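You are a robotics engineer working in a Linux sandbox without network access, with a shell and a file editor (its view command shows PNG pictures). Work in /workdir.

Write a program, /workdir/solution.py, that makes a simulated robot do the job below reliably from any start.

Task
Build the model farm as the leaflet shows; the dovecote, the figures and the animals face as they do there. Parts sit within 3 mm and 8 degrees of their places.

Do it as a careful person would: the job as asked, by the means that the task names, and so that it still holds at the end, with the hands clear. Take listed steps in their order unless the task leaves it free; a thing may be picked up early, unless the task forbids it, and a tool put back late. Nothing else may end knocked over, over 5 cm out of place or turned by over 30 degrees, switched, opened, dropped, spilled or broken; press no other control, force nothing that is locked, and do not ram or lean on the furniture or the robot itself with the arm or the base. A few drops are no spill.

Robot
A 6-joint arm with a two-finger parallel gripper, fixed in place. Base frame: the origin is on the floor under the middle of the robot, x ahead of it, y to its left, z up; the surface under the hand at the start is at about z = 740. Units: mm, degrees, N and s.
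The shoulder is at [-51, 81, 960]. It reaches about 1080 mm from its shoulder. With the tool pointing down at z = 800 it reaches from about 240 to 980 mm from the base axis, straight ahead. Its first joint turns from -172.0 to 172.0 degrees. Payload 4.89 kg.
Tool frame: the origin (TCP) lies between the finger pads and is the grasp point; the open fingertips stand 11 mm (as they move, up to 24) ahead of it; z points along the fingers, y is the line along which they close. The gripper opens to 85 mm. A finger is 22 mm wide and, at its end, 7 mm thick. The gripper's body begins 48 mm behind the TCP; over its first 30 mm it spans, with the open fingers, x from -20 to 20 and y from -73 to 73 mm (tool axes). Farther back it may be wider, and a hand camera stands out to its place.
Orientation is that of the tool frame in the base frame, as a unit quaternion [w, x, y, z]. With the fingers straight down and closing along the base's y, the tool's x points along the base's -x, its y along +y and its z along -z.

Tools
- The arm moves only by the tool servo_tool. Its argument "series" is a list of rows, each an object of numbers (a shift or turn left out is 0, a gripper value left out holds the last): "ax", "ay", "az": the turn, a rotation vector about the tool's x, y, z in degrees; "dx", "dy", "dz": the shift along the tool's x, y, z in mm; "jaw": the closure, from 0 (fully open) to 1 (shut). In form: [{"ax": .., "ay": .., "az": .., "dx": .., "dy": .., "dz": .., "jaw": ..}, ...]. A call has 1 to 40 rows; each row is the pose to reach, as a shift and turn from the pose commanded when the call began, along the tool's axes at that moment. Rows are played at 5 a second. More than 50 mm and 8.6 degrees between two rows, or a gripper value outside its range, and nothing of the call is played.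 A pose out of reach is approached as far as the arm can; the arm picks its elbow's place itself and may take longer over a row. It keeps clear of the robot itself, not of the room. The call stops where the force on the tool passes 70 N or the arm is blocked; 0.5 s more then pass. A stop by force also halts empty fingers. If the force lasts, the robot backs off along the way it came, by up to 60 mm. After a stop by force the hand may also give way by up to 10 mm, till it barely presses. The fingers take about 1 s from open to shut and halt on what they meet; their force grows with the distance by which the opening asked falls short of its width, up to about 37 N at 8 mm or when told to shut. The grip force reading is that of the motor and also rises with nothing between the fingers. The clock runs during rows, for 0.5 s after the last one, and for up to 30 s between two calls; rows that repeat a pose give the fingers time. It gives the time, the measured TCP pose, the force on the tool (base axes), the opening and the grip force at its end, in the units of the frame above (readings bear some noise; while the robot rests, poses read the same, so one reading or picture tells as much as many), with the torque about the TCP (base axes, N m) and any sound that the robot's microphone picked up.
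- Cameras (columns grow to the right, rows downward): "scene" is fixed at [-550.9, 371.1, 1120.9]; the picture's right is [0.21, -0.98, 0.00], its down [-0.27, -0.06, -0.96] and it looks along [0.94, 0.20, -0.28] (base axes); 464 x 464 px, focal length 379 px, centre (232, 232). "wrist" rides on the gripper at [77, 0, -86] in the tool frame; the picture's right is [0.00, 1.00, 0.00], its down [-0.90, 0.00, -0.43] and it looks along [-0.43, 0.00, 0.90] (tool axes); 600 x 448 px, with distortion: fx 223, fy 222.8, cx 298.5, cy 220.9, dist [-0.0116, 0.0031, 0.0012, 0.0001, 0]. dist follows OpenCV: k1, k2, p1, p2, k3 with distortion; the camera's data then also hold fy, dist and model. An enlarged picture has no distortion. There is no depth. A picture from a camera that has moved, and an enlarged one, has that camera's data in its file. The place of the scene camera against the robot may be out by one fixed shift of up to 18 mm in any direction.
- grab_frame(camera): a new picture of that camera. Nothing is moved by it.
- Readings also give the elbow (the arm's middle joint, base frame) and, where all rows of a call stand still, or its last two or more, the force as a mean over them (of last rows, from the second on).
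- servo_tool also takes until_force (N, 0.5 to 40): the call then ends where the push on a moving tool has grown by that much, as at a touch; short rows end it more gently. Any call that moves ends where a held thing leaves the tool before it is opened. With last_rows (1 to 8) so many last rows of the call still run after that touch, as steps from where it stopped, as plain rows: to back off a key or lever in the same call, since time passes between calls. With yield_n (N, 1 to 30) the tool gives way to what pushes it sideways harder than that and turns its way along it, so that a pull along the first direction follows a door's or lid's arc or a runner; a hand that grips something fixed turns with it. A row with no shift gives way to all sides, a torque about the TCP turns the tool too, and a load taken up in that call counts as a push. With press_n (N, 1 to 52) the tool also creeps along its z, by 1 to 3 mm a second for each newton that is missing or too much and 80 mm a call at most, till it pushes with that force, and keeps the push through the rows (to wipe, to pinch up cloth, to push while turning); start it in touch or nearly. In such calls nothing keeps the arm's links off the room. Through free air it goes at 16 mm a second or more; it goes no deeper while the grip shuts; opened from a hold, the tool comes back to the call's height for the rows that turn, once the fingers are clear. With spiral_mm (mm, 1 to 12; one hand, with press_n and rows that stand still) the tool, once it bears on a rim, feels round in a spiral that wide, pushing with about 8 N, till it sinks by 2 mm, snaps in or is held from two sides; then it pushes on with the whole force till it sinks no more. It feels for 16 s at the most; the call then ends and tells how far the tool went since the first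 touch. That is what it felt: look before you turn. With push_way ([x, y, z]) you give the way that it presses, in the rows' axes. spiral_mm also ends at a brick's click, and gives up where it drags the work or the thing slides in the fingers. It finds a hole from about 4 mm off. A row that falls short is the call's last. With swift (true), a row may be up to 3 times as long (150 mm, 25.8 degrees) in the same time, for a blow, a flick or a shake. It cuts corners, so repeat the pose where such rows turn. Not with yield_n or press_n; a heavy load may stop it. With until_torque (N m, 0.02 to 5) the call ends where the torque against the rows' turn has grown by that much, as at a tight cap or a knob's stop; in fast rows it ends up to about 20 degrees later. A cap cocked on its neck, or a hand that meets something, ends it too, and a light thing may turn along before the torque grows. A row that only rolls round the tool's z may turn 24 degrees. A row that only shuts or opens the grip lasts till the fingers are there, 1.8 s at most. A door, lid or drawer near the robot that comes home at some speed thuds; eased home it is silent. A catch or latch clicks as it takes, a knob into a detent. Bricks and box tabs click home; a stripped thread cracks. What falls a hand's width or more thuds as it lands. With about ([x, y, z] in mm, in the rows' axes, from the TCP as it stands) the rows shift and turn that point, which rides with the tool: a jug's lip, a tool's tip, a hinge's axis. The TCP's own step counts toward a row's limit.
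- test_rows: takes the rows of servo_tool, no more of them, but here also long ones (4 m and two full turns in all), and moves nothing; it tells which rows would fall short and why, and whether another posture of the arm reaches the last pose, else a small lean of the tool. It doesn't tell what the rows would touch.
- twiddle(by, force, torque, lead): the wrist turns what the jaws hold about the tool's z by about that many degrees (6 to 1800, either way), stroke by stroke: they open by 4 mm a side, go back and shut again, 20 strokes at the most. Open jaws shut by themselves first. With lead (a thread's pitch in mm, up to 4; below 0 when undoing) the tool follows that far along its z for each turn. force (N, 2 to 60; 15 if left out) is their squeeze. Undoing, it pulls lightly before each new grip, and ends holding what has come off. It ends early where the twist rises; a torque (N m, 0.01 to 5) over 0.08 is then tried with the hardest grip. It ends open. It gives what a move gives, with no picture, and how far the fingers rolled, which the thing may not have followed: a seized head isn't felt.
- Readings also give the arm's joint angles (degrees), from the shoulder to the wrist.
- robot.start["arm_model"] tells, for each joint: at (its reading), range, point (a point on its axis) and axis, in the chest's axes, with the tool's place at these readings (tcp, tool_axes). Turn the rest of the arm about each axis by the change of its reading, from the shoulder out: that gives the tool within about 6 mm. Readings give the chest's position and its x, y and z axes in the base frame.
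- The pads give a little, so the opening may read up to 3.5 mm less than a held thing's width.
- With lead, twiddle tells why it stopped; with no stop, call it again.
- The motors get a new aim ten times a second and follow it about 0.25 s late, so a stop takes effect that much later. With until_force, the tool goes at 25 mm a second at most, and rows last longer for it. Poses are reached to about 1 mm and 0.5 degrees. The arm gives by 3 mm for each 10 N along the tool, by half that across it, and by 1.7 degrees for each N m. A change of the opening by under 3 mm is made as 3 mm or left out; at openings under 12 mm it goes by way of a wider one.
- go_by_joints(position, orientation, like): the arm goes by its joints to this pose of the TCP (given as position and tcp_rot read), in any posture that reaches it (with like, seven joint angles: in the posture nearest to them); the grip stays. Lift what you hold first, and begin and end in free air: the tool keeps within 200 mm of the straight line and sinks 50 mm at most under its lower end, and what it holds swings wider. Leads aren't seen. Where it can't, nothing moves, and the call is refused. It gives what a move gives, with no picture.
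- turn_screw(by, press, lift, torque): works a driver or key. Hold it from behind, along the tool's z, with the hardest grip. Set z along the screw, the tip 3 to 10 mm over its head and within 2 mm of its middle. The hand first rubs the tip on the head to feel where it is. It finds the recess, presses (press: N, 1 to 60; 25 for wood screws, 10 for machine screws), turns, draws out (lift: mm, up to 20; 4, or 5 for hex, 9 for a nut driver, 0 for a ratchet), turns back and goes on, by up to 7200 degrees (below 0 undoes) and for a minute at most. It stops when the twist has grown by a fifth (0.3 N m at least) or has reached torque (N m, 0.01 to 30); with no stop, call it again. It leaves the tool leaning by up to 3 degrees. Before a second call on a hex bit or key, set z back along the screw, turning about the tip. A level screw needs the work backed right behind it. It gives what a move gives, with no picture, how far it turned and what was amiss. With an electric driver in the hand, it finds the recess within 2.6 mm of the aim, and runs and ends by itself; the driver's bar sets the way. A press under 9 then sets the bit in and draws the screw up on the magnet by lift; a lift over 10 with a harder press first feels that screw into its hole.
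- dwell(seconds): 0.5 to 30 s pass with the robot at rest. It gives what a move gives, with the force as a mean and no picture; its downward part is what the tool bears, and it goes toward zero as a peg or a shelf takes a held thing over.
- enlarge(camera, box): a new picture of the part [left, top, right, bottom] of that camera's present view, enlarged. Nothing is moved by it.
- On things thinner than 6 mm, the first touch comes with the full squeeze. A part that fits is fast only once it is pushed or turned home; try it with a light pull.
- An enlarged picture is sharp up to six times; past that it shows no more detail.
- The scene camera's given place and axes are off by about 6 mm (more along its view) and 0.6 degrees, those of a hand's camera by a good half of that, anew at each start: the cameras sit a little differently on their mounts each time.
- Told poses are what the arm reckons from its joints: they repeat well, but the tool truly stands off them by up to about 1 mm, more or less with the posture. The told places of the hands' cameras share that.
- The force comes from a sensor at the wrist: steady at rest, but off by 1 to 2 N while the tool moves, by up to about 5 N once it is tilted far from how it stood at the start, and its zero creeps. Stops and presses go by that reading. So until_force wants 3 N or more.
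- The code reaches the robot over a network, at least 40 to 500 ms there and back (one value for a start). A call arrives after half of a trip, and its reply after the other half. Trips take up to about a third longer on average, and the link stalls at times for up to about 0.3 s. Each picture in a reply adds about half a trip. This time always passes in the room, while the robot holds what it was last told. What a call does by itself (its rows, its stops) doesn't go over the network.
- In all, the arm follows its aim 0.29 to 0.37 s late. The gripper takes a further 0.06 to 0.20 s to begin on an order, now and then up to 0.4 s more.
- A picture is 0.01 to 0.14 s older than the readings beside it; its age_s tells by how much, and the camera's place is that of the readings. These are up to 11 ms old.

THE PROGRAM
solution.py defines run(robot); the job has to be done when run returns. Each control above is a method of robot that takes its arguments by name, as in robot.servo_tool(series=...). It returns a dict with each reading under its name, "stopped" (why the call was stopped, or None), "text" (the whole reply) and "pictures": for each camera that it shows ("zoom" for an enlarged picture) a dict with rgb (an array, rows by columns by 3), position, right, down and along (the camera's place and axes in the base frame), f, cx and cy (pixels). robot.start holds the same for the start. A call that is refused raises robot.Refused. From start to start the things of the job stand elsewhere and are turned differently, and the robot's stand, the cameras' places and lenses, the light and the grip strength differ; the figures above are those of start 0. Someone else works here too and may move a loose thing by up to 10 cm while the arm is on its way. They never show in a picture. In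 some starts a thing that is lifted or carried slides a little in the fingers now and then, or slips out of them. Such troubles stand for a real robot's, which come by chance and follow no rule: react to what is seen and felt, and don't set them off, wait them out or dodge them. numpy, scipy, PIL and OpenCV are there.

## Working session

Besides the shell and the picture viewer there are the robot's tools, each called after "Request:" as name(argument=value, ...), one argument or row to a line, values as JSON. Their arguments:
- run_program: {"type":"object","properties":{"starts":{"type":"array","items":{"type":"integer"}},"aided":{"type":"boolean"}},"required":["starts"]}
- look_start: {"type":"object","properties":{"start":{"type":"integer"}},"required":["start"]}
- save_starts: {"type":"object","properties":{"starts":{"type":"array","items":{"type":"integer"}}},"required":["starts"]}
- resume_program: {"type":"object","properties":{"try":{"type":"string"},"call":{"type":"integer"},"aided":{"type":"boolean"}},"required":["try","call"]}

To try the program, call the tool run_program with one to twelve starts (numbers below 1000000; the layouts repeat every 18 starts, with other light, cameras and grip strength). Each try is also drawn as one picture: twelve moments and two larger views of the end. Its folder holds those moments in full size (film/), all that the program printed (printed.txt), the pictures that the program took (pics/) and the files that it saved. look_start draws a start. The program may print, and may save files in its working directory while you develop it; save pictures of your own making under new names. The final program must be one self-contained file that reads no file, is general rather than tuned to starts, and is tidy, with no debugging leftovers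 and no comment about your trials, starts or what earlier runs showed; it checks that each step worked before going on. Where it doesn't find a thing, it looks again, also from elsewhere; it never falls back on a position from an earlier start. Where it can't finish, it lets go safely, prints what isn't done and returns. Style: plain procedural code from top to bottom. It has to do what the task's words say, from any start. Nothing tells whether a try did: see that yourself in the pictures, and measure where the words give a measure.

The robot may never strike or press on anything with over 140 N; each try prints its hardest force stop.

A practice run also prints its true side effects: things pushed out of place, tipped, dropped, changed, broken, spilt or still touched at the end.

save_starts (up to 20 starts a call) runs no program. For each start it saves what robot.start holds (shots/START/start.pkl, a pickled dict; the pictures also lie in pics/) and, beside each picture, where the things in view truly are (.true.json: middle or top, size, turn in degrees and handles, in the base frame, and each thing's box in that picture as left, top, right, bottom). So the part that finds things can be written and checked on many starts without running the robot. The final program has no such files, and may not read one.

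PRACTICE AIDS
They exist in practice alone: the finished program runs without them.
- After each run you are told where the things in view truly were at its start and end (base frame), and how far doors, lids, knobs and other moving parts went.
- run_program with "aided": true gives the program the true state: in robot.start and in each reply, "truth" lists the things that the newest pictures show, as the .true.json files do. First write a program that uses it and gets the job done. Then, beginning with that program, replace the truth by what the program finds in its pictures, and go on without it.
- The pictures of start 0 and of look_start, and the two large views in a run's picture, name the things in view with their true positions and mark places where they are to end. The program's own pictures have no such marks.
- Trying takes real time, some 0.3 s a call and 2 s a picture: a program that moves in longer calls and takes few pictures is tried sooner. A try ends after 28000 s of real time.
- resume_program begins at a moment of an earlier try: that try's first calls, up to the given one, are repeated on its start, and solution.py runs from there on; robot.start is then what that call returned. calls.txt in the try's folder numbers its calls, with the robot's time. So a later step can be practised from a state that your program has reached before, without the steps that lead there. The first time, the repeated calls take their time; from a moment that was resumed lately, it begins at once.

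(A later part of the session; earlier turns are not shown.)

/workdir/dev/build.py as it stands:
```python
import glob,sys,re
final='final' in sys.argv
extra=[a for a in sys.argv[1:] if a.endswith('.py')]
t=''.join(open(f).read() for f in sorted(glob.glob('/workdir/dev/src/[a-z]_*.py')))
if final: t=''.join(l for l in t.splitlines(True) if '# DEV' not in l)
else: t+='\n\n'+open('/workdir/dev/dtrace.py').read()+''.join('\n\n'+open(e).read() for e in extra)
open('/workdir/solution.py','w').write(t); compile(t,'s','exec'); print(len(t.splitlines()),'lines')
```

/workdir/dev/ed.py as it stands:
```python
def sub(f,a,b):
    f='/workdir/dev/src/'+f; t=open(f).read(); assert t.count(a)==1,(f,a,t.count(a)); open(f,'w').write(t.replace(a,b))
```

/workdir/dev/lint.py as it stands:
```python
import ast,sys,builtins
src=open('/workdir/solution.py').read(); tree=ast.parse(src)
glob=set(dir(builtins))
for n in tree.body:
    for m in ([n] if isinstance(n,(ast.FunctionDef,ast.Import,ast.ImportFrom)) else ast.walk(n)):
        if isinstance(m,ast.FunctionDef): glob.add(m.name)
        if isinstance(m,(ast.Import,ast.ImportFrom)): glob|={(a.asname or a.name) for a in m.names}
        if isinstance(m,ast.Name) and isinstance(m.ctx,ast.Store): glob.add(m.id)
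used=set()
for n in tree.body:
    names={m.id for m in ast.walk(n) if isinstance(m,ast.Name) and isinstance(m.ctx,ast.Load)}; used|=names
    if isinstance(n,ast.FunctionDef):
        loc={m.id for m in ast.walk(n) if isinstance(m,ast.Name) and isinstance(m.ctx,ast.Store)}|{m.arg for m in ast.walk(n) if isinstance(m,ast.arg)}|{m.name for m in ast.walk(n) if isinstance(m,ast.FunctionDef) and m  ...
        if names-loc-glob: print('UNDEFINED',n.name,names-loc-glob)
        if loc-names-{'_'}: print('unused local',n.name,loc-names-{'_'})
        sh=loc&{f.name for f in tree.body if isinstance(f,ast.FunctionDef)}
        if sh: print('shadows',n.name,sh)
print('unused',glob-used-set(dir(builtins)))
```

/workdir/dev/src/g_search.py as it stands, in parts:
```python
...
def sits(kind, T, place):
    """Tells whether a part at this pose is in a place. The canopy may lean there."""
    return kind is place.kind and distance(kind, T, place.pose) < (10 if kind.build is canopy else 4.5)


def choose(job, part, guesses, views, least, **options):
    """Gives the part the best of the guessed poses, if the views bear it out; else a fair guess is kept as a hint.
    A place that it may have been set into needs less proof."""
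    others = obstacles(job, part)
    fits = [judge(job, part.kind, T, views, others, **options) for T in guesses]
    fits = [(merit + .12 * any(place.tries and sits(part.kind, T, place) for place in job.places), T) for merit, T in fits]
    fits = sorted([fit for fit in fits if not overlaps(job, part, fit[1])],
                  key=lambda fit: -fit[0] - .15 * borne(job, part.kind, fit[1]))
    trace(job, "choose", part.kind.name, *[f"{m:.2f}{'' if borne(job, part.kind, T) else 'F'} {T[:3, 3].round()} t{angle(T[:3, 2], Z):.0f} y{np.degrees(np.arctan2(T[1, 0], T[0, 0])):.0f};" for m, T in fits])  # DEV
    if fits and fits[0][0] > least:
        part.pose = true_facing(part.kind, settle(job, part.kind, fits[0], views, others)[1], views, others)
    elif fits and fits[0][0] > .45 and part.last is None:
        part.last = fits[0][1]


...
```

```bash
cd /workdir/dev; python - <<'E'
from ed import sub
sub('g_search.py','''    fits = [(merit + .12 * any(place.tries and sits(part.kind, T, place) for place in job.places), T) for merit, T in fits]
''','')
sub('g_search.py','''    if fits and fits[0][0] > least:
''','''    if fits and any(place.tries and sits(part.kind, fits[0][1], place) for place in job.places):
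        least = min(least, .58)
    if fits and fits[0][0] > least:
''')
E
python build.py; python lint.py | grep -v shadows; cat t4.py; sed -n 1,95p src/f_plate.py
```

```text
1995 lines
unused {'run'}
import os; os.environ['OMP_NUM_THREADS']=os.environ['OPENBLAS_NUM_THREADS']='1'
from lib import *
import lib
cv2.setNumThreads(1)
for s in map(int,sys.argv[1:]):
    log=open(f'/tmp/s{s}.log','w'); lib.trace=lambda job,*a: print(*a,file=log,flush=True)
    vs=survey(s); job=fakejob(s,vs); t=time.time()
    find_parts(job,vs[6:30],((-550,550),(-250,135)))
    print(s,f'{time.time()-t:.0f}s',against_truth(job,s),flush=True)
    pickle.dump([p.pose for p in job.parts],open(f'ref/poses{s}.pkl','wb'))


# ------------------------------------------------------------------------------------------------------------- plate

def match_plate(view, level):
    """Looks for the plate in a view whose frame has the board at this level. Gives a merit and the plate's pose."""
    cell, count = 3, 400
    ray = apply(view.pose, (*(view.size / 2 - view.centre) / view.f, 1)) - view.eye
    middle = view.eye + ray * np.clip((level + PLATE_TOP - view.eye[2]) / min(ray[2], -1e-3), 0, 1200)
    x, y = np.meshgrid(*[(np.arange(count) - count / 2) * cell + m for m in middle[:2]])
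    pixels = project(view, np.dstack([x, y, 0 * x + level + PLATE_TOP]))
    red, green, blue = np.log(sample(view.rgb, pixels).astype(np.float32) + 8).transpose(2, 0, 1)
    seen = in_frame(view, pixels).astype(np.float32)
    olive = green - red + .3 * np.clip(green - blue, 0, .5) - .3 * np.clip(4.2 - green, 0, 1)
    usual = cv2.blur(olive * seen, (151, 151)) / (cv2.blur(seen, (151, 151)) + 1e-3)
    olive = np.clip((olive - usual - .07) / .06, -1, 1) * seen
    u, v = np.meshgrid(*[(np.arange(141) - 70) * cell] * 2)
    pattern = np.where((abs(u) < 155) & (abs(v) < 90), 1, -.5 * ((abs(u) < 175) & (abs(v) < 110)))
    for sx, sy, length, width in SOCKETS:
        pattern[(abs(u - sx) < length / 2) & (abs(v - sy) < width / 2)] = -2
    best = -1, None
    for yaw in range(0, 360, 3):
        turned = cv2.warpAffine(pattern.astype(np.float32), cv2.getRotationMatrix2D((70, 70), -yaw, 1), (141, 141))
        _, merit, _, (i, j) = cv2.minMaxLoc(cv2.filter2D(olive, -1, turned / np.abs(pattern).sum().item()))
        if merit > best[0]:
            best = merit, pose((x[j, i], y[j, i], level)) @ turn(Z, yaw)
    return best


def set_farm(job, farm):
    job.farm = farm
    job.aim = job.tool = inverse(farm) @ job.told


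def find_plate(job):
    """Finds the plate roughly: by the start's pictures first, then by searching round the robot from high up."""
    level = TABLE_HEIGHT - TABLE
    guesses = [match_plate(place_view(make_view(picture), job.farm, job.mount), level)
               for picture in job.robot.start["pictures"].values()]
    spots = [T[:3, 3] for _, T in sorted(guesses, key=lambda guess: -guess[0])] + [job.tool[:3, 3]]
    spots += [apply(turn(Z, a), 620 * X) for a in (0, 35, 70, -35, -70)]
    for spot in spots[:1] + spots:
        over = pose((*spot[:2], level + 350), job.tool[:3, :3])
        if leeway(job, over) < 0 or not go(job, raised(job.tool, over[2, 3] - job.tool[2, 3])) or not go(job, over):
            continue
        view = snap(job, cube((*spot[:2], level), (230, 230, 0)))
        merit, T = match_plate(view, level)
        trace(job, "plate", merit, [g[0] for g in guesses])  # DEV
        if merit > .45:
            set_farm(job, T)
            return place_view(view, job.farm, job.mount)
    return None


def socket_rims(view):
    """Points on the near rims of the sockets that the view shows, and the ways from them into the green."""
    points, normals = [], []
    for x, y, *size in SOCKETS:
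        for normal, share in itertools.product((X, -X, Y, -Y), np.linspace(-.33, .33, 5)):
            points.append((x, y, PLATE_TOP) + (normal / 2 + np.cross(Z, normal) * share) * (*size, 0))
            normals.append(normal)
    points, normals = np.array(points), np.array(normals)
    keep = (((view.eye - points) * normals).sum(1) > 0) & in_sight(view, points, view.hand)
    return points[keep], normals[keep]


def stripe_borders():
    """Points round the light stripes on the open fingers, in the tool's frame, and the ways from them into these."""
    top, rows = finger_tip(85) - 37.1, []
    for side in (-1, 1):
        rows += [(11, side * 44.17, z, 0, side, 0) for z in np.linspace(top + 2, top + 29, 60)]
        rows += [(11, side * 49.23, z, 0, -side, 0) for z in np.linspace(top + 2, top + 15, 40)]
        rows += [(11, side * y, top, 0, 0, 1) for y in np.linspace(45.2, 48.2, 50)]
    return np.hsplit(np.array(rows), 2)


def bright_edges(view, points, normals, reach):
    """Looks near the points for where it gets brighter along the normals. Gives the points and normals for which it
    does, and the pixels."""
    if not len(points):
        return points, normals, points[:, :2]
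    steps = np.arange(-reach - 1.5, reach + 1.5, .04)
    pixels = project(view, points[:, None] + normals[:, None] * steps[:, None])
    slope = ndimage.gaussian_filter1d(sample(view.light, pixels)[..., 1], 10, order=1, mode="nearest")
    best = np.arange(len(points)), (slope * (np.abs(steps) < reach)).argmax(1)
    keep = (slope[best] > .0006) & (np.abs(steps[best[1]]) < reach - .05)
    return points[keep], normals[keep], pixels[best][keep]


def edge_misses(view, points, normals, pixels, facing):
    """How far the edges seen lie from the points, measured in the faces that bear them."""
    rays = np.c_[(pixels - view.centre) / view.f, np.ones(len(pixels))] @ view.pose[:3, :3].T
    lengths = (points - view.eye) @ facing / (rays @ facing)
    return ((view.eye + rays * lengths[:, None] - points) * normals).sum(1)
```

```bash
cd /workdir/dev; cp -r ref ref_bak; (python t4.py 0 1 2 3 4 5 6 7 8 > /tmp/a.txt &  python t4.py 9 10 11 12 13 14 15 16 17 > /tmp/b.txt; wait); cat /tmp/a.txt /tmp/b.txt
```

```text
0 15s []
1 15s []
2 14s ['canopy MISSING', 'canopy None']
3 14s []
4 16s []
5 15s ['beam d0.9 dt3 dy0']
6 15s []
7 15s []
8 15s []
9 15s []
10 13s []
11 16s []
12 14s []
13 16s []
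14 14s ['donkey MISSING', 'donkey None']
15 14s []
16 14s []
17 13s []
```

```bash
cd /workdir/dev && cp ref_bak/* ref/ && python build.py && python lint.py; wc -l /workdir/solution.py src/*.py; cat src/j_run.py
```

```text
1995 lines
shadows arch {'outline'}
shadows prism {'outline'}
shadows bulk {'build'}
shadows hand {'outline'}
shadows make_kind {'build'}
shadows make_parts {'build'}
shadows viewpoint {'distance'}
shadows look {'distance'}
unused {'run'}
  1995 /workdir/solution.py
   200 src/a_geom.py
   189 src/b_parts.py
    77 src/c_kinds.py
   139 src/d_see.py
   238 src/e_arm.py
   137 src/f_plate.py
   297 src/g_search.py
   214 src/h_plan.py
   434 src/i_work.py
    47 src/j_run.py
  3967 total


# --------------------------------------------------------------------------------------------------------------- job

def begin(robot):
    """The state of the job. Until the plate is found, the farm's frame is the base frame."""
    start = robot.start
    job = SimpleNamespace(robot=robot, farm=np.eye(4), mount=np.zeros(7), lens=make_view(start["pictures"]["wrist"]),
                          furniture=solid(furniture()), leaflet=solid(leaflet()), hold=0, held=None,
                          shoulder=np.add(start["chest position"], start["arm_model"]["point"][0]))
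    read(job, start)
    job.aim, job.camera = job.tool, inverse(job.told) @ job.lens.told
    job.ground = raise_heights(np.full(MAP_SIZE, TABLE, np.float32), solid(furniture() + leaflet()), np.eye(4))
    lawn = model(plate(), area=1e4)
    job.lawn, job.plate = trimmed(lawn, lawn.rim.at[:, 2] > PLATE_TOP - 1), np.eye(4)
    job.parts, job.places = make_parts(job.lawn)
    seams = model([(WOOD, points) for _, points in furniture() + plate()[1:]], area=1e5).rim.at
    job.seams = seams[(seams[:, 2] > TABLE - 1) & (seams[:, 1] < 200)]
    return job


def build(job):
    """Fills the places in the leaflet's order, as long as there is hope."""
    while True:
        place = next((place for place in job.places if sitter(job, place) is None), None)
        if place is None or place.tries > 7:
            return
        place.tries += 1
        fill(job, place)


def run(robot):
    job = begin(robot)
    if not calibrate(job):
        print("Not done: the base plate was not found.")
        return
    survey(job, (-140, -40, 90))
    for part in job.parts:
        if part.pose is None:
            recover(job, part)
    for _ in range(3):
        build(job)
        look_around(job, np.zeros(2), 140)
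        if all(sitter(job, place) or place.tries > 7 for place in job.places):
            break
    missing = [place.kind.name for place in job.places if sitter(job, place) is None]
    print("Not done: " + ", ".join(missing) if missing else "The farm is built.")
```

```bash
cd /workdir/dev && cat src/i_work.py
```

```text
# ------------------------------------------------------------------------------------------------------------ finding

def sitter(job, place):
    """The part that sits in a place, or None."""
    return next((part for part in job.parts if part.pose is not None and sits(part.kind, part.pose, place)), None)


def lose(part):
    part.last, part.pose = part.last if part.pose is None else part.pose, None


def fit_plate(job, views, shifts):
    """The plate's pose as the views show it, sought from each of the shifts, and the mean share of matched edges."""
    others = [(shape, T, 1.5) for shape, T, _ in obstacles(job)[1:]]
    fits = [fit_pose(job.lawn, pose(shift) @ job.plate, views, others, (6, 4, 2, 1), (3, 3, .05, .01, .01, 1))
            for shift in shifts]
    trace(job, "plate", np.array([mean_share(fits[0][1])]), fits[0][0][:3, 3], turn_vector(fits[0][0])[2])  # DEV
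    return max(((T, mean_share(shares)) for T, shares in fits), key=lambda fit: fit[1])


def track_plate(job, views):
    """The plate lies loose. If the views hint that it has been pushed, it is pictured anew from all sides, and all
    that is on it goes along."""
    T, share = fit_plate(job, views, [0 * X])
    if share < .3 or share > .55 and np.abs(apply(T, job.lawn.every) - apply(job.plate, job.lawn.every)).max() > 1.3:
        T, share = fit_plate(job, plate_views(job), cube(0 * X, (5, 5, 0))[::2].tolist() + [0 * X])
        trace(job, "note plate", share, T[:3, 3], turn_vector(T)[2])  # DEV
        if share > .6:
            for thing in [part for part in (sitter(job, place) for place in job.places) if part] + job.places:
                thing.pose = T @ inverse(job.plate) @ thing.pose
            job.plate = T


def refit(job, part, views, reaches, slack):
    """Fits a part's pose anew. Gives the share of its edges that were matched, the pose and how many views showed it."""
    fits = [fit_pose(part.kind.shape, part.pose @ T, views, obstacles(job, part), reaches, slack) for T in part.kind.play]
    T, shares = fits[np.argmax([mean_share(shares, 0) + .04 * (k == 0) for k, (_, shares) in enumerate(fits)])]
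    return mean_share(shares, 0), T, np.isfinite(shares).sum()


def review(job, views):
    """Checks each known part that two or more of the views show; one that is not where it was counts as lost."""
    track_plate(job, views)
    for part in [part for part in job.parts if part.pose is not None]:
        share, T, count = refit(job, part, views_of(part.kind, part.pose, views), (1.5, 1, .8), (1, 1, .3, .7, .7, 2))
        if count > 1:  # DEV
            trace(job, "review", part.kind.name, float(share), distance(part.kind, part.pose, T))  # DEV
        if count > 1 and (share < .45 or distance(part.kind, part.pose, T) > 3):
            lose(part)


def survey(job, azimuths, effort=1):
    """Pictures the whole table from several sides and finds all parts."""
    tiles = [(x, y, 15) for x in (-420, -140, 140, 420) for y in ((-160, 25) if x in (-420, 140) else (25, -160))]
    views = []
    map_heights(job)
    for azimuth in azimuths:
        tiles.reverse()
        for tile in tiles:
            views += look(job, np.array(tile), (140, 95, 20), azimuth, 33, 380)
    review(job, views)
    find_parts(job, views, TABLE_AREA, effort)


def look_around(job, spot, radius, least=.7):
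    """Pictures the surroundings of a spot from three sides and finds the parts there anew."""
    views = []
    map_heights(job)
    for azimuth, slant in ((-150, 35), (-30, 35), (90, 20), (-90, 42)):
        views += look(job, np.r_[spot[:2], 20], (radius + 30, radius + 30, 20), azimuth, slant, 230 + radius)
    review(job, views)
    region = [np.clip((middle - radius, middle + radius), *span) for middle, span in zip(spot, ((-560, 550), (-254, 200)))]
    find_parts(job, views, region, 1, least)


def recover(job, part):
    """Looks for a lost part: near where it was, then all over the table, then where it was again with less rigour."""
    if part.last is not None:
        look_around(job, apply(part.last, part.kind.centre), 120)
    for azimuths, effort in (((-115, -15, 150), 2), ((-165, -65, 40), 3)):
        if part.pose is None:
            survey(job, azimuths, effort)
    if part.pose is None and part.last is not None:
        look_around(job, apply(part.last, part.kind.centre), 60, .45)
    return part.pose is not None


# ----------------------------------------------------------------------------------------------------------- handling

FAR = 16  # a part that has moved farther than this in the fingers is put down and gripped anew
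HOPS = np.array(sorted(itertools.product(range(-2, 3), range(-2, 3), [0]), key=np.linalg.norm)[:13])


def picture_of(job, kind, T, margin):
    points = apply(T, kind.corners)
    return snap(job, np.vstack([points + margin * way for way in (X, -X, Y, -Y)]))


def still_there(job, part, view, least, slack):
    """Checks that at least such a share of a part's edges shows where it should, and corrects its pose."""
    share, T, _ = refit(job, part, [view], (2.5, 1.5, 1, .7), slack)
    trace(job, "there", part.kind.name, share, T[:3, 3] - part.pose[:3, 3], turn_vector(T @ inverse(part.pose)))  # DEV
    if share < least or np.linalg.norm(apply(T, part.kind.centre) - apply(part.pose, part.kind.centre)) > 6:
        lose(part)
        return False
    part.pose = T
    return True


def let_go(job, gap):
    """Opens the fingers and draws the hand back till it is clear of everything."""
    set_jaw(job, gap)
    map_heights(job)
    back = job.tool @ pose(-45 * Z)
    clear = clear_of_all(job, back, 85)
    move(job, glide(job, job.tool, back, 9) + glide(job, back, clear, 20) + [clear] * 2)


def release(job, part, gap):
    part.last = job.tool @ job.held
    let_go(job, min(gap, 85))


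def hover(job, tool, gap):
    """Travels to a pose a little way back from this one, with the fingers so far open. Tells whether it got there."""
    map_heights(job)
    return travel(job, clear_of_all(job, tool @ pose(-45 * Z), gap), gap)


def grasp(job, tool):
    """Goes in to a pose and shuts the fingers there, unless they meet something on the way."""
    back, near = tool @ pose(-45 * Z), tool @ pose(-4 * Z)
    there = (move(job, glide(job, job.tool, back, 5) + glide(job, back, near, 5) + [near], until_force=5)
             and move(job, glide(job, job.tool, tool, 1) + [tool] * 2, until_force=5))
    if there:
        set_jaw(job, 0)
    return there


def pick_up(job, part, plan, tries):
    """Grips a part and lifts it, if it is still where it was seen, and tells whether it did. job.held is then its pose
    in the tool's frame."""
    gap = min(plan.width + plan.spare, 85)
    if not hover(job, part.pose @ plan.grip, gap):
        part.failed.append(plan.grip)
        return False
    view = picture_of(job, part.kind, part.pose, 12)
    if not still_there(job, part, view, max(.35, .68 - .08 * tries), (1.5, 1.5, .1, .1, .1, 2)):
        return False
    tool = part.pose @ plan.grip
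    there = grasp(job, tool)
    trace(job, "gripped", part.kind.name, there, plan.width, job.gap)  # DEV
    if not there or not -6 < job.gap - plan.width < 3.5 or job.gap < 2:
        part.failed.append(plan.grip)
        let_go(job, gap)
        lose(part)
        return False
    off = inverse(job.tool) @ tool
    job.held = pose(off[:3, 3] * (1, 0, 1)) @ turn(Y, turn_vector(off)[1]) @ inverse(plan.grip)
    job.hold = job.gap
    lose(part)
    map_heights(job)
    move(job, [raised(job.tool, height) for height in (2, 5, 9, 14, 20, 20)])
    return True


def slide(job, part, shift):
    """Presses on a part with the shut fingertips and draws it along the ground."""
    points = apply(part.pose, part.kind.body.skin.at)
    middle = apply(part.pose, part.kind.centre)
    top = np.r_[middle[:2], points[np.linalg.norm((points - middle)[:, :2], axis=1) < 8, 2].max()]
    tools = np.array([pose(top + Z * 11 * np.sin(np.radians(abs(lean)))) @ turn(Z, yaw) @ turn(Y, 180 + lean)
                      @ pose(-finger_tip(0) * Z) for yaw in range(0, 360, 15) for lean in (0, -15, 15, -30, 30)])
    costs = sum(room_cost(job, pose(step + 3 * Z) @ tools, np.zeros(len(tools), int), {0: 0})[0] for step in (0 * X, shift))
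    tool = tools[costs.argmin()]
    lose(part)
    if np.isfinite(costs).any() and travel(job, clear_of_all(job, raised(tool, 25), job.gap), 0):
        if go(job, raised(tool, 5), stride=5, until_force=4) and feel(job, -Z, [.7] * 14, 3):
            move(job, [pose(shift * share) @ job.tool for share in (0, 0, .2, .4, .6, .8, 1, 1)], press_n=5,
                 push_way=downwards(job))
        go(job, raised(job.tool, 50), stride=10)


def downwards(job):
    return (-Z @ job.aim[:3, :3]).round(4).tolist()


def sinking(job):
    """The way in which a part slides between the pads, in the tool's frame."""
    return unit(np.multiply(downwards(job), (1, 0, 1)))


def holding(job):
    return job.gap > max(job.hold - 3.5, 1.5)


def height_over(job, held, goal):
    return (job.tool @ held - goal)[2, 3]


def fit_held(job, kind, held, view, give=1.):
    """Fits a held part's pose in the tool's frame to a view. Gives a merit and the pose. The merit is the share of
    matched edges; where few edges show, it stays near the middle."""
    twist = 1.5 if kind.build in (finial, cypress, *FIGURES) else .7
    rock = 3 if kind.build is sheep else .7
    T, shares = fit_pose(kind.true, job.tool @ held, [view], obstacles(job), (1.5 * give, 1.5, 1, .7, .5),
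                         (give, .6, .5 * give ** 2, rock, 2 * give, twist), job.tool)
    count = len(outline(kind.true, T, view, obstacles(job) + view.hand)[0])
    return (np.nan_to_num(shares[0]) * count + .6 * 20) / (count + 20), inverse(job.tool) @ T


def far_slips(job, kind, view):
    """Of all poses to which the held part may have slid and swung between the pads, the few that suit a view best."""
    shifts = np.array([pose((x, 0, z)) for x in range(-24, 25, 3) for z in range(-3, 58, 3)])
    poses = np.vstack([shifts @ turn(Y, swing) @ job.held for swing in range(-48, 49, 6)])
    x, y, z = spread(poses, kind.body.skin.at[:600]).T
    padded = (np.abs(x) < 11) & (np.abs(z - finger_tip(job.gap) + PAD / 2) < PAD / 2)
    poses = poses[np.abs(np.where(padded, y, -99).max(0) - np.where(padded, y, 99).min(0) - job.gap) < 3]
    prepare(job, [view], [])
    return distinct(kind, poses, WEIGHTS @ likeness(job, kind, job.tool @ poses, [view], 80, 3))


def see_held(job, kind, view, gauged):
    """How the held part sits in the hand, as a view shows it: a merit and the pose.

    As a rule it sits as it did, but it may have slid and swung. If its height has just been gauged, after it failed
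    to go in, then a swing or a shift to the side is likely.
    """
    fits = [fit_held(job, kind, job.held, view)]
    if gauged or fits[0][0] < .8:
        shifts = np.outer((0, -3, 3), np.cross(Y, sinking(job))) if gauged else np.outer((0, 4, 8), sinking(job))
        guesses = [pose(shift) @ turn(Y, swing) @ job.held for shift in shifts for swing in (0, -7, 7)]
        fits += [fit_held(job, kind, guess, view, 1.6) for guess in guesses + far_slips(job, kind, view)]
    doubts = [(.06 if gauged and abs(height_over(job, T, job.tool @ job.held)) < 2.5 else .16)
              + .15 * (distance(kind, job.held, T) > FAR) + (merit < .68) for merit, T in fits[1:]]
    best = np.argmax([merit - doubt for (merit, _), doubt in zip(fits, [0] + doubts)])
    job.fits = fits  # DEV
    trace(job, "held", kind.name, best, fits[0][0], max(f[0] for f in fits) if best == 0 else fits[best][0], (fits[best][1] @ inverse(job.held))[:3, 3], turn_vector(fits[best][1] @ inverse(job.held)), "HELD", job.held[:3].round(4).ravel().tolist())  # DEV
    return fits[best]


def see_seat(job, place, T, view):
    """The share of a place's edges that a view shows, and by how much the place lies off its expected pose. T is the
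    pose of the part that is to go there."""
    others = [(part.kind.shape, part.pose, 1.5) for part in job.parts
              if part.pose is not None and part.kind.build not in place.bearers] + [(place.kind.shape, T, .6)]
    U, shares = fit_pose(place.seat, job.plate, [view], others, (3, 2, 1.3, .8, .5),
                         (1.2, 1.2, .15, .01, .01, .7 if place.bearers else .1), raised(place.pose, place.kind.depth))
    seat = U @ inverse(job.plate) if shares[0] > .5 else np.eye(4)
    trace(job, "seat", shares, apply(seat, place.pose[:3, 3]) - place.pose[:3, 3], turn_vector(seat)[2])  # DEV
    return shares[0], seat


def carry(job, kind, goal, gauged=False):
    """Takes the held part over its goal, so high that it hits nothing if it slides down in the fingers, and looks at
    it there. Tells whether it got there and sits about as it did."""
    before, load = job.held, apply(job.held, kind.cloud)
    load = np.vstack([load, load + Z * max(finger_tip(job.gap) - load[:, 2].min() - 10, 0)])
    tool = goal @ inverse(job.held)
    tool = raised(tool, 18 - headroom(job.wide[-1:], tool[None], np.vstack([hand(round(job.gap)).cloud, load]))[0, 0])
    if not (any(holding(job) and travel(job, tool, load=load) for _ in range(3)) and holding(job)):
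        return False
    merit, job.held = see_held(job, kind, picture_of(job, kind, job.tool @ job.held, 20), gauged)
    return merit > .35 and distance(kind, before, job.held) < FAR


def spare_spot(job, part):
    """A pose on open ground in which the held part can be left with the least turning, or None."""
    grips = [(inverse(job.held), round(job.gap))]
    rests = sorted(part.kind.rests, key=lambda down: -down @ job.held[2, :3])
    return next((spot for spot in (free_spot(job, part, down, grips, grips) for down in rests) if spot is not None), None)


def put_down(job, part, goal):
    """Lowers the held part to a pose on open ground. If none is given, or the part has slid too far for it, it goes to
    a spare spot."""
    for _ in range(3):
        goal = spare_spot(job, part) if goal is None and holding(job) else goal
        if goal is not None and carry(job, part.kind, goal):
            target = raised(goal, 9) @ inverse(job.held)
            if move(job, glide(job, job.tool, target, 4) + [target], until_force=4):
                feel(job, -Z, [.7] * 28 + [2] * 30, 3)
            part.pose = raised(job.tool @ job.held, -height_over(job, job.held, goal))
            return
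        goal = None
    if holding(job):
        feel(job, -Z, [2] * 150, 3)


def touch_down(job, goal, depth):
    """Brings the held part over its goal and lowers it till it meets something, slowly at the socket's rim and floor."""
    seat, height = goal @ inverse(job.held), height_over(job, job.held, goal)
    over = raised(seat, height)
    move(job, glide(job, job.tool, over, 2)[:-1] + [over] * 2)
    heights = np.r_[height:depth + 2.5:-1.3, depth + 2.5:depth - 2:-.6, depth - 2.5:1.5:-1, 1.5:-5:-.6]
    if move(job, [raised(seat, level) for level in heights[heights < height]], until_force=4):
        feel(job, -Z, [.8] * 15)
    trace(job, "down", height_over(job, job.held, goal))  # DEV


def lift_off(job, height):
    move(job, [raised(job.aim, rise) for rise in np.linspace(1, height, 4)])


def line_up(job, place, goal):
    """Lowers the held part till it is just over its place, and looks at both. Gives the goal as it is seen there, or
    None if the place is not as it should be."""
    kind = place.kind
    over = raised(goal, kind.depth + 9) @ inverse(job.held)
    move(job, glide(job, job.tool, over, 4) + [over] * 2, until_force=4)
    if blind(job, job.tool[None], goal[:3, 3] + (kind.depth + 9) * Z)[0] or not holding(job):
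        return goal
    view = picture_of(job, kind, job.tool @ job.held, 26)
    before = job.held  # DEV
    merit, job.held = fit_held(job, kind, job.held, view)
    trace(job, "held", kind.name, 0, merit, merit, (job.held @ inverse(before))[:3, 3], turn_vector(job.held @ inverse(before)), "HELD", before[:3].round(4).ravel().tolist())  # DEV
    share, seat = see_seat(job, place, job.tool @ job.held, view)
    return None if share < .5 and place.tries < 3 else seat @ goal


def insert(job, depth, felt, goal, firm, attempt):
    """Leads the held part from just over its goal into it. Tells whether it went in, both by its pose in the hand as
    it is seen and as it was felt.

    The first two attempts go straight in, and in the second a firm grip feels round in a spiral; later ones try spot
    after spot.
    """
    for number, shift in enumerate(HOPS[:1 if attempt < 2 else None]):
        if number:
            lift_off(job, depth + 4.5 - min(height_over(job, job.held, goal), depth))
        if holding(job):
            touch_down(job, pose(shift @ job.farm[:3, :3]) @ goal, depth)
        left = height_over(job, job.held, goal)
        if holding(job) and 1.5 < left < (depth + 9 if firm and attempt < 2 else depth - 4):
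            spiral = {"spiral_mm": 2.5} if attempt == 1 and left > depth - 4 else {}
            move(job, [job.aim] * 5, press_n=8, push_way=downwards(job), **spiral)
            trace(job, "spiral" if spiral else "press", height_over(job, job.held, goal))  # DEV
        left = max(height_over(job, job.held, goal), height_over(job, felt, goal))
        if not holding(job) or left < depth / 2 - .5:
            return holding(job) and left > -5
    return False


def gauge(job, goal, depth):
    """Touches the rim beside a socket with the held part, to feel how far this has sunk in the fingers. Tells whether
    the rim is about where it should be."""
    lift_off(job, depth + 5 - min(height_over(job, job.held, goal), 0))
    goals = np.array([pose(apply(turn(Z, heading), 4.5 * X)) @ goal for heading in (45, 135, 225, 315)])
    costs = room_cost(job, raised(goals, depth) @ inverse(job.held), np.full(4, round(job.gap)), {0: 0})[0]
    touch_down(job, goals[costs.argmin()], depth)
    early = height_over(job, job.held, goal) - depth
    trace(job, "gauge", early)  # DEV
    if 1.2 < early < FAR:
        job.held = pose(sinking(job) * early / (sinking(job) @ downwards(job))) @ job.held
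    return -5 < early < FAR


def set_in(job, place, plan):
    """Carries the held part to its place and sets it in. Gives its pose there, or None if it did not go in."""
    kind = place.kind
    for attempt in range(4):
        felt = job.held
        goal = line_up(job, place, plan.goal) if carry(job, kind, plan.goal, attempt % 2) else None
        if goal is None or insert(job, kind.depth, felt, goal, kind.grips.flaws[plan.number] < 5, attempt):
            return goal
        job.held = felt
        if attempt == 3 or not holding(job) or not gauge(job, goal, kind.depth):
            return None


def check_place(job, part):
    """Looks whether the plate has moved and whether a part that was just let go of stands in its place."""
    view = snap(job, np.vstack([apply(part.pose, part.kind.corners), cube((*part.pose[:2, 3] * .6, 10), (110, 80, 10))]))
    track_plate(job, [view])
    still_there(job, part, view, .6, (1, 1, .5, .5, .5, 2))


def straighten(job, part, place):
    """Stands the leaning canopy upright in its holes, by a pinch across its eaves."""
    grips = part.kind.grips
    map_heights(job, part)
    costs = room_cost(job, place.pose @ grips.tools, grips.widths, {16: 0})[0] + grips.flaws
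    costs[(np.abs(grips.tools[:, 1, 1]) < .99) | (grips.widths < 20)] = np.inf
    grip, gap = grips.tools[costs.argmin()], grips.widths[costs.argmin()] + 18
    trace(job, "note straighten", angle(part.pose[:3, 2], Z), costs.min())  # DEV
    if np.isfinite(costs).any() and hover(job, place.pose @ grip, gap):
        view = picture_of(job, part.kind, place.pose, 24)
        grasp(job, see_seat(job, place, part.pose, view)[1] @ place.pose @ grip)
        let_go(job, gap)
        part.pose = place.pose
        check_place(job, part)


def fill(job, place):
    """Makes one move towards filling a place: it finds the part, stands it up or sets it in."""
    parts = [part for part in job.parts if part.kind is place.kind
             and all(part is not sitter(job, other) for other in job.places)]
    for part in parts:
        if part.pose is None and not recover(job, part):
            place.tries += 3
    if sitter(job, place):
        return
    plans = [(find_plan(job, part, place), part) for part in parts if part.pose is not None]
    plans = sorted([entry for entry in plans if entry[0] is not None], key=lambda entry: entry[0].cost)
    if not plans:
        trace(job, "no plan", place.kind.name)  # DEV
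        for part in [part for part in parts if part.pose is not None][:1]:
            shift = find_slide(job, part, place)
            trace(job, "slide", shift)  # DEV
            if shift is not None:
                slide(job, part, shift)
        return
    plan, part = plans[0]
    trace(job, "PLAN", part.kind.name, plan.final, plan.cost, plan.width, plan.spare, plan.grip[:3, 3], "y", plan.grip[:3, 1], "z", plan.grip[:3, 2], "from", part.pose[:3, 3], "to", plan.goal[:3, 3])  # DEV
    if not pick_up(job, part, plan, place.tries):
        return
    if not plan.final:
        put_down(job, part, plan.goal)
        release(job, part, plan.width + 12)
        return
    part.pose = set_in(job, place, plan)
    if part.pose is None:
        part.failed.append(plan.grip)
        put_down(job, part, None)
        release(job, part, plan.width + 12)
        look_around(job, np.zeros(2), 140)
        return
    release(job, part, plan.width + 6)
    check_place(job, part)
    for lean in (3, 5):
        if part.kind.build is canopy and part is sitter(job, place) and angle(part.pose[:3, 2], Z) > lean:
            straighten(job, part, place)
```

Request:
run_program(
  starts=[1807,2522,2534,2523,2526,2536],
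  aided=true,
)

```text
start 1807: the program ran to its end; ended at 1052 s after 439 calls; force stops 0; side effects: none; picture: runs/025_start1807/film.png
truly, at the start (base frame, mm): long barn wall middle [353.0, 686.0, 789.0], turned -45.0 degrees; short barn wall middle [213.0, 818.0, 746.0], turned 58.0 degrees; short barn wall middle [219.0, 714.0, 789.0], turned -45.0 degrees; barn post middle [269.0, 672.0, 788.0], turned -45.0 degrees; barn post middle [304.0, 636.0, 788.0], turned -45.0 degrees; clay donkey middle [345.0, 596.0, 780.0], turned -45.0 degrees; barn beam middle [287.0, 396.0, 758.0], turned -53.0 degrees; barn roof middle [205.0, 549.0, 779.0], turned 28.0 degrees; dovecote foot middle [693.0, 325.0, 782.0], turned -45.0 degrees; dovecote loft middle [527.0, 187.0, 777.0], turned -45.0 degrees; dovecote roof middle [548.0, 94.0, 775.0], turned -100.0 degrees; brass finial middle [486.0, 226.0, 773.0], turned -76.0 degrees; model cypress middle [813.0, 226.0, 807.0], turned -45.0 degrees; model cypress middle [764.0, 177.0, 807.0], turned -45.0 degrees; model well middle [749.0, 269.0, 768.0], turned -45.0 degrees; well canopy middle [621.0, 43.0, 759.0], turned -91.0 degrees
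truly, at the end (base frame, mm): long barn wall middle [487.0, 537.0, 799.0], turned -45.0 degrees; short barn wall middle [424.0, 558.0, 799.0], turned -45.0 degrees; barn post middle [477.0, 444.0, 798.0], turned -45.0 degrees; barn post middle [394.0, 527.0, 798.0], turned -135.0 degrees; clay donkey middle [457.0, 504.0, 790.0], turned -45.0 degrees; barn beam middle [436.0, 485.0, 831.0], turned -45.0 degrees; barn roof middle [462.0, 512.0, 857.0], turned -45.0 degrees; dovecote foot middle [580.0, 410.0, 792.0], turned -45.0 degrees; dovecote loft middle [580.0, 410.0, 839.0], turned -45.0 degrees; dovecote roof middle [580.0, 411.0, 879.0], turned -45.0 degrees; brass finial middle [579.0, 410.0, 912.0], turned -48.0 degrees; model cypress middle [554.0, 460.0, 817.0], turned -136.0 degrees; model cypress middle [623.0, 380.0, 817.0], turned 45.0 degrees; model well middle [492.0, 366.0, 778.0], turned -45.0 degrees; well canopy middle [492.0, 365.0, 808.0], turned 135.0 degrees; clay shepherd middle [359.0, 484.0, 796.0], turned -45.0 degrees
The farm is built.

start 2522: the program ran to its end; ended at 1082 s after 455 calls; force stops 0; side effects: none; picture: runs/025_start2522/film.png
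truly, at the start (base frame, mm): long barn wall middle [424.0, 615.0, 789.0], turned -45.0 degrees; short barn wall middle [327.0, 546.0, 789.0], turned 63.0 degrees; short barn wall middle [290.0, 644.0, 789.0], turned -45.0 degrees; barn post middle [339.0, 601.0, 788.0], turned -45.0 degrees; barn post middle [375.0, 566.0, 788.0], turned -45.0 degrees; clay donkey middle [415.0, 525.0, 780.0], turned -45.0 degrees; barn beam middle [381.0, 239.0, 756.0], turned -30.0 degrees; barn roof middle [262.0, 495.0, 779.0], turned -45.0 degrees; dovecote foot middle [764.0, 255.0, 782.0], turned -45.0 degrees; dovecote loft middle [597.0, 117.0, 777.0], turned -45.0 degrees; dovecote roof middle [654.0, 53.0, 775.0], turned -45.0 degrees; brass finial middle [510.0, 212.0, 773.0], turned 131.0 degrees; model cypress middle [884.0, 156.0, 807.0], turned -45.0 degrees; model cypress middle [834.0, 106.0, 807.0], turned -45.0 degrees; model well middle [820.0, 198.0, 768.0], turned -45.0 degrees; well canopy middle [748.0, 32.0, 764.0], turned 33.0 degrees
truly, at the end (base frame, mm): long barn wall middle [559.0, 467.0, 799.0], turned -45.0 degrees; short barn wall middle [579.0, 403.0, 799.0], turned 135.0 degrees; short barn wall middle [494.0, 486.0, 799.0], turned -45.0 degrees; barn post middle [465.0, 456.0, 798.0], turned -135.0 degrees; barn post middle [548.0, 373.0, 798.0], turned -135.0 degrees; clay donkey middle [529.0, 433.0, 790.0], turned -45.0 degrees; barn beam middle [507.0, 415.0, 831.0], turned 136.0 degrees; barn roof middle [534.0, 442.0, 857.0], turned -45.0 degrees; dovecote foot middle [651.0, 339.0, 792.0], turned -45.0 degrees; dovecote loft middle [651.0, 339.0, 839.0], turned -45.0 degrees; dovecote roof middle [651.0, 339.0, 879.0], turned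 45.0 degrees; brass finial middle [651.0, 339.0, 912.0], turned -152.0 degrees; model cypress middle [695.0, 310.0, 817.0], turned 45.0 degrees; model cypress middle [625.0, 389.0, 817.0], turned 134.0 degrees; model well middle [563.0, 295.0, 778.0], turned -45.0 degrees; well canopy middle [565.0, 296.0, 809.0], turned -45.0 degrees
The farm is built.

start 2534: the program ran to its end; ended at 2030 s after 932 calls; force stops 0; side effects: none; picture: runs/025_start2534/film.png
truly, at the start (base frame, mm): long barn wall middle [424.0, 686.0, 789.0], turned -45.0 degrees; short barn wall middle [193.0, 663.0, 789.0], turned 162.0 degrees; short barn wall middle [290.0, 714.0, 789.0], turned -45.0 degrees; barn post middle [339.0, 672.0, 788.0], turned -45.0 degrees; barn post middle [375.0, 636.0, 788.0], turned -45.0 degrees; clay donkey middle [152.0, 507.0, 749.0], turned 134.0 degrees; barn beam middle [425.0, 342.0, 758.0], turned -29.0 degrees; barn roof middle [262.0, 566.0, 779.0], turned -45.0 degrees; dovecote foot middle [764.0, 325.0, 782.0], turned -45.0 degrees; dovecote loft middle [597.0, 187.0, 777.0], turned -45.0 degrees; dovecote roof middle [654.0, 124.0, 775.0], turned -45.0 degrees; brass finial middle [522.0, 289.0, 773.0], turned 170.0 degrees; model cypress middle [884.0, 226.0, 807.0], turned -45.0 degrees; model cypress middle [834.0, 177.0, 807.0], turned -45.0 degrees; model well middle [820.0, 269.0, 768.0], turned -45.0 degrees; well canopy middle [720.0, -44.0, 763.0], turned 68.0 degrees
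truly, at the end (base frame, mm): long barn wall middle [561.0, 538.0, 799.0], turned -45.0 degrees; short barn wall middle [580.0, 474.0, 799.0], turned 136.0 degrees; short barn wall middle [497.0, 558.0, 799.0], turned -45.0 degrees; barn post middle [468.0, 535.0, 779.0], turned -172.0 degrees; barn post middle [508.0, 326.0, 759.0], turned -51.0 degrees; clay donkey middle [152.0, 507.0, 749.0], turned 134.0 degrees; barn beam middle [425.0, 342.0, 758.0], turned -29.0 degrees; barn roof middle [262.0, 566.0, 779.0], turned -45.0 degrees; dovecote foot middle [764.0, 325.0, 782.0], turned -45.0 degrees; dovecote loft middle [597.0, 188.0, 777.0], turned -45.0 degrees; dovecote roof middle [654.0, 124.0, 775.0], turned -45.0 degrees; brass finial middle [523.0, 289.0, 773.0], turned 170.0 degrees; model cypress middle [884.0, 226.0, 807.0], turned -45.0 degrees; model cypress middle [834.0, 177.0, 807.0], turned -45.0 degrees; model well middle [820.0, 269.0, 768.0], turned -45.0 degrees; well canopy middle [720.0, -44.0, 763.0], turned 68.0 degrees
Not done: post, post, donkey, beam, barn roof, well, dovecote foot, canopy, dovecote loft, dovecote roof, finial, cypress, cypress, sheep, shepherd, flower seller, hen keeper

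start 2523: the program ran to its end; ended at 894 s after 400 calls; force stops 0; side effects: none; picture: runs/025_start2523/film.png
truly, at the start (base frame, mm): long barn wall middle [318.0, 721.0, 789.0], turned -45.0 degrees; short barn wall middle [237.0, 803.0, 789.0], turned -45.0 degrees; short barn wall middle [141.0, 742.0, 789.0], turned 25.0 degrees; barn post middle [233.0, 707.0, 788.0], turned -45.0 degrees; barn post middle [269.0, 672.0, 788.0], turned -45.0 degrees; clay donkey middle [245.0, 534.0, 780.0], turned 55.0 degrees; barn beam middle [241.0, 360.0, 749.0], turned 133.0 degrees; barn roof middle [82.0, 635.0, 779.0], turned -17.0 degrees; dovecote foot middle [658.0, 361.0, 782.0], turned -45.0 degrees; dovecote loft middle [491.0, 223.0, 777.0], turned -45.0 degrees; dovecote roof middle [548.0, 159.0, 775.0], turned -45.0 degrees; brass finial middle [286.0, 446.0, 773.0], turned 47.0 degrees; model cypress middle [778.0, 262.0, 807.0], turned -45.0 degrees; model cypress middle [728.0, 212.0, 807.0], turned -45.0 degrees; model well middle [714.0, 304.0, 768.0], turned -45.0 degrees; well canopy middle [639.0, 66.0, 768.0], turned -141.0 degrees
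truly, at the end (base frame, mm): long barn wall middle [452.0, 572.0, 799.0], turned -45.0 degrees; short barn wall middle [473.0, 509.0, 799.0], turned 135.0 degrees; short barn wall middle [388.0, 592.0, 799.0], turned 135.0 degrees; barn post middle [443.0, 479.0, 798.0], turned -45.0 degrees; barn post middle [359.0, 563.0, 798.0], turned -135.0 degrees; clay donkey middle [422.0, 539.0, 790.0], turned -45.0 degrees; barn beam middle [401.0, 522.0, 831.0], turned -45.0 degrees; barn roof middle [428.0, 548.0, 857.0], turned 135.0 degrees; dovecote foot middle [545.0, 446.0, 792.0], turned -45.0 degrees; dovecote loft middle [545.0, 446.0, 839.0], turned -45.0 degrees; dovecote roof middle [545.0, 446.0, 879.0], turned -45.0 degrees; brass finial middle [545.0, 446.0, 912.0], turned 129.0 degrees; model cypress middle [519.0, 495.0, 817.0], turned 134.0 degrees; model cypress middle [589.0, 416.0, 817.0], turned -45.0 degrees; model well middle [457.0, 401.0, 778.0], turned -45.0 degrees; well canopy middle [457.0, 402.0, 808.0], turned 135.0 degrees
The farm is built.

start 2526: the program ran to its end; ended at 827 s after 390 calls; force stops 0; side effects: none; picture: runs/025_start2526/film.png
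truly, at the start (base frame, mm): long barn wall middle [389.0, 721.0, 789.0], turned -45.0 degrees; short barn wall middle [283.0, 825.0, 789.0], turned -51.0 degrees; short barn wall middle [254.0, 750.0, 789.0], turned -45.0 degrees; barn post middle [304.0, 707.0, 788.0], turned -45.0 degrees; barn post middle [339.0, 672.0, 788.0], turned -45.0 degrees; clay donkey middle [271.0, 497.0, 780.0], turned -125.0 degrees; barn beam middle [424.0, 310.0, 758.0], turned 112.0 degrees; barn roof middle [201.0, 621.0, 779.0], turned 73.0 degrees; dovecote foot middle [728.0, 361.0, 782.0], turned -45.0 degrees; dovecote loft middle [562.0, 223.0, 777.0], turned -45.0 degrees; dovecote roof middle [619.0, 159.0, 775.0], turned -45.0 degrees; brass finial middle [457.0, 366.0, 773.0], turned -147.0 degrees; model cypress middle [848.0, 262.0, 807.0], turned -45.0 degrees; model cypress middle [799.0, 212.0, 807.0], turned -45.0 degrees; model well middle [785.0, 304.0, 768.0], turned -45.0 degrees; well canopy middle [622.0, 56.0, 754.0], turned -151.0 degrees
truly, at the end (base frame, mm): short barn wall middle [543.0, 509.0, 799.0], turned -45.0 degrees; short barn wall middle [459.0, 593.0, 799.0], turned -45.0 degrees; barn post middle [513.0, 479.0, 798.0], turned -45.0 degrees; barn post middle [430.0, 562.0, 798.0], turned 45.0 degrees; clay donkey middle [493.0, 539.0, 790.0], turned -45.0 degrees; barn beam middle [472.0, 521.0, 831.0], turned -45.0 degrees; barn roof middle [498.0, 548.0, 857.0], turned -45.0 degrees; dovecote foot middle [615.0, 445.0, 792.0], turned -45.0 degrees; dovecote loft middle [616.0, 446.0, 839.0], turned -45.0 degrees; dovecote roof middle [616.0, 445.0, 879.0], turned -135.0 degrees; brass finial middle [616.0, 446.0, 912.0], turned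 -117.0 degrees; model cypress middle [659.0, 416.0, 817.0], turned 44.0 degrees; model cypress middle [590.0, 495.0, 817.0], turned 135.0 degrees; model well middle [528.0, 401.0, 778.0], turned -45.0 degrees; well canopy middle [528.0, 400.0, 808.0], turned 135.0 degrees; clay shepherd middle [396.0, 519.0, 796.0], turned -45.0 degrees
The farm is built.

start 2536: the program ran to its end; ended at 1373 s after 536 calls; force stops 0; side effects: none; picture: runs/025_start2536/film.png
truly, at the start (base frame, mm): long barn wall middle [283.0, 615.0, 789.0], turned -45.0 degrees; short barn wall middle [201.0, 697.0, 789.0], turned -45.0 degrees; short barn wall middle [78.0, 613.0, 789.0], turned -125.0 degrees; barn post middle [198.0, 601.0, 788.0], turned -45.0 degrees; barn post middle [233.0, 566.0, 788.0], turned -45.0 degrees; clay donkey middle [274.0, 525.0, 780.0], turned -45.0 degrees; barn beam middle [166.0, 281.0, 746.0], turned 137.0 degrees; barn roof middle [179.0, 468.0, 779.0], turned -148.0 degrees; dovecote foot middle [622.0, 255.0, 782.0], turned -45.0 degrees; dovecote loft middle [456.0, 117.0, 777.0], turned -45.0 degrees; dovecote roof middle [513.0, 53.0, 775.0], turned -45.0 degrees; brass finial middle [361.0, 232.0, 773.0], turned 150.0 degrees; model cypress middle [742.0, 156.0, 807.0], turned -45.0 degrees; model cypress middle [693.0, 106.0, 807.0], turned -45.0 degrees; model well middle [679.0, 198.0, 768.0], turned -45.0 degrees; well canopy middle [562.0, -77.0, 763.0], turned -19.0 degrees
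truly, at the end (base frame, mm): long barn wall middle [417.0, 466.0, 799.0], turned -45.0 degrees; short barn wall middle [437.0, 402.0, 799.0], turned 135.0 degrees; short barn wall middle [353.0, 486.0, 799.0], turned -45.0 degrees; barn post middle [323.0, 456.0, 798.0], turned 45.0 degrees; barn post middle [407.0, 373.0, 798.0], turned -45.0 degrees; clay donkey middle [388.0, 433.0, 790.0], turned -45.0 degrees; barn beam middle [366.0, 415.0, 831.0], turned 135.0 degrees; barn roof middle [392.0, 442.0, 857.0], turned -45.0 degrees; dovecote foot middle [510.0, 339.0, 792.0], turned -45.0 degrees; dovecote loft middle [510.0, 339.0, 839.0], turned -45.0 degrees; dovecote roof middle [511.0, 339.0, 879.0], turned 45.0 degrees; brass finial middle [511.0, 340.0, 912.0], turned 175.0 degrees; model cypress middle [553.0, 309.0, 817.0], turned -45.0 degrees; model cypress middle [484.0, 389.0, 817.0], turned 135.0 degrees; model well middle [422.0, 294.0, 778.0], turned 135.0 degrees; well canopy middle [422.0, 293.0, 808.0], turned 135.0 degrees
The farm is built.
```

```bash
cd /workdir/dev; head -c 9000 ../runs/025_start2534/printed.txt | cut -c1-220 | sed 's/HELD.*//' | head -90
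```

```text
Not done: post, post, donkey, beam, barn roof, well, dovecote foot, canopy, dovecote loft, dovecote roof, finial, cypress, cypress, sheep, shepherd, flower seller, hen keeper
```

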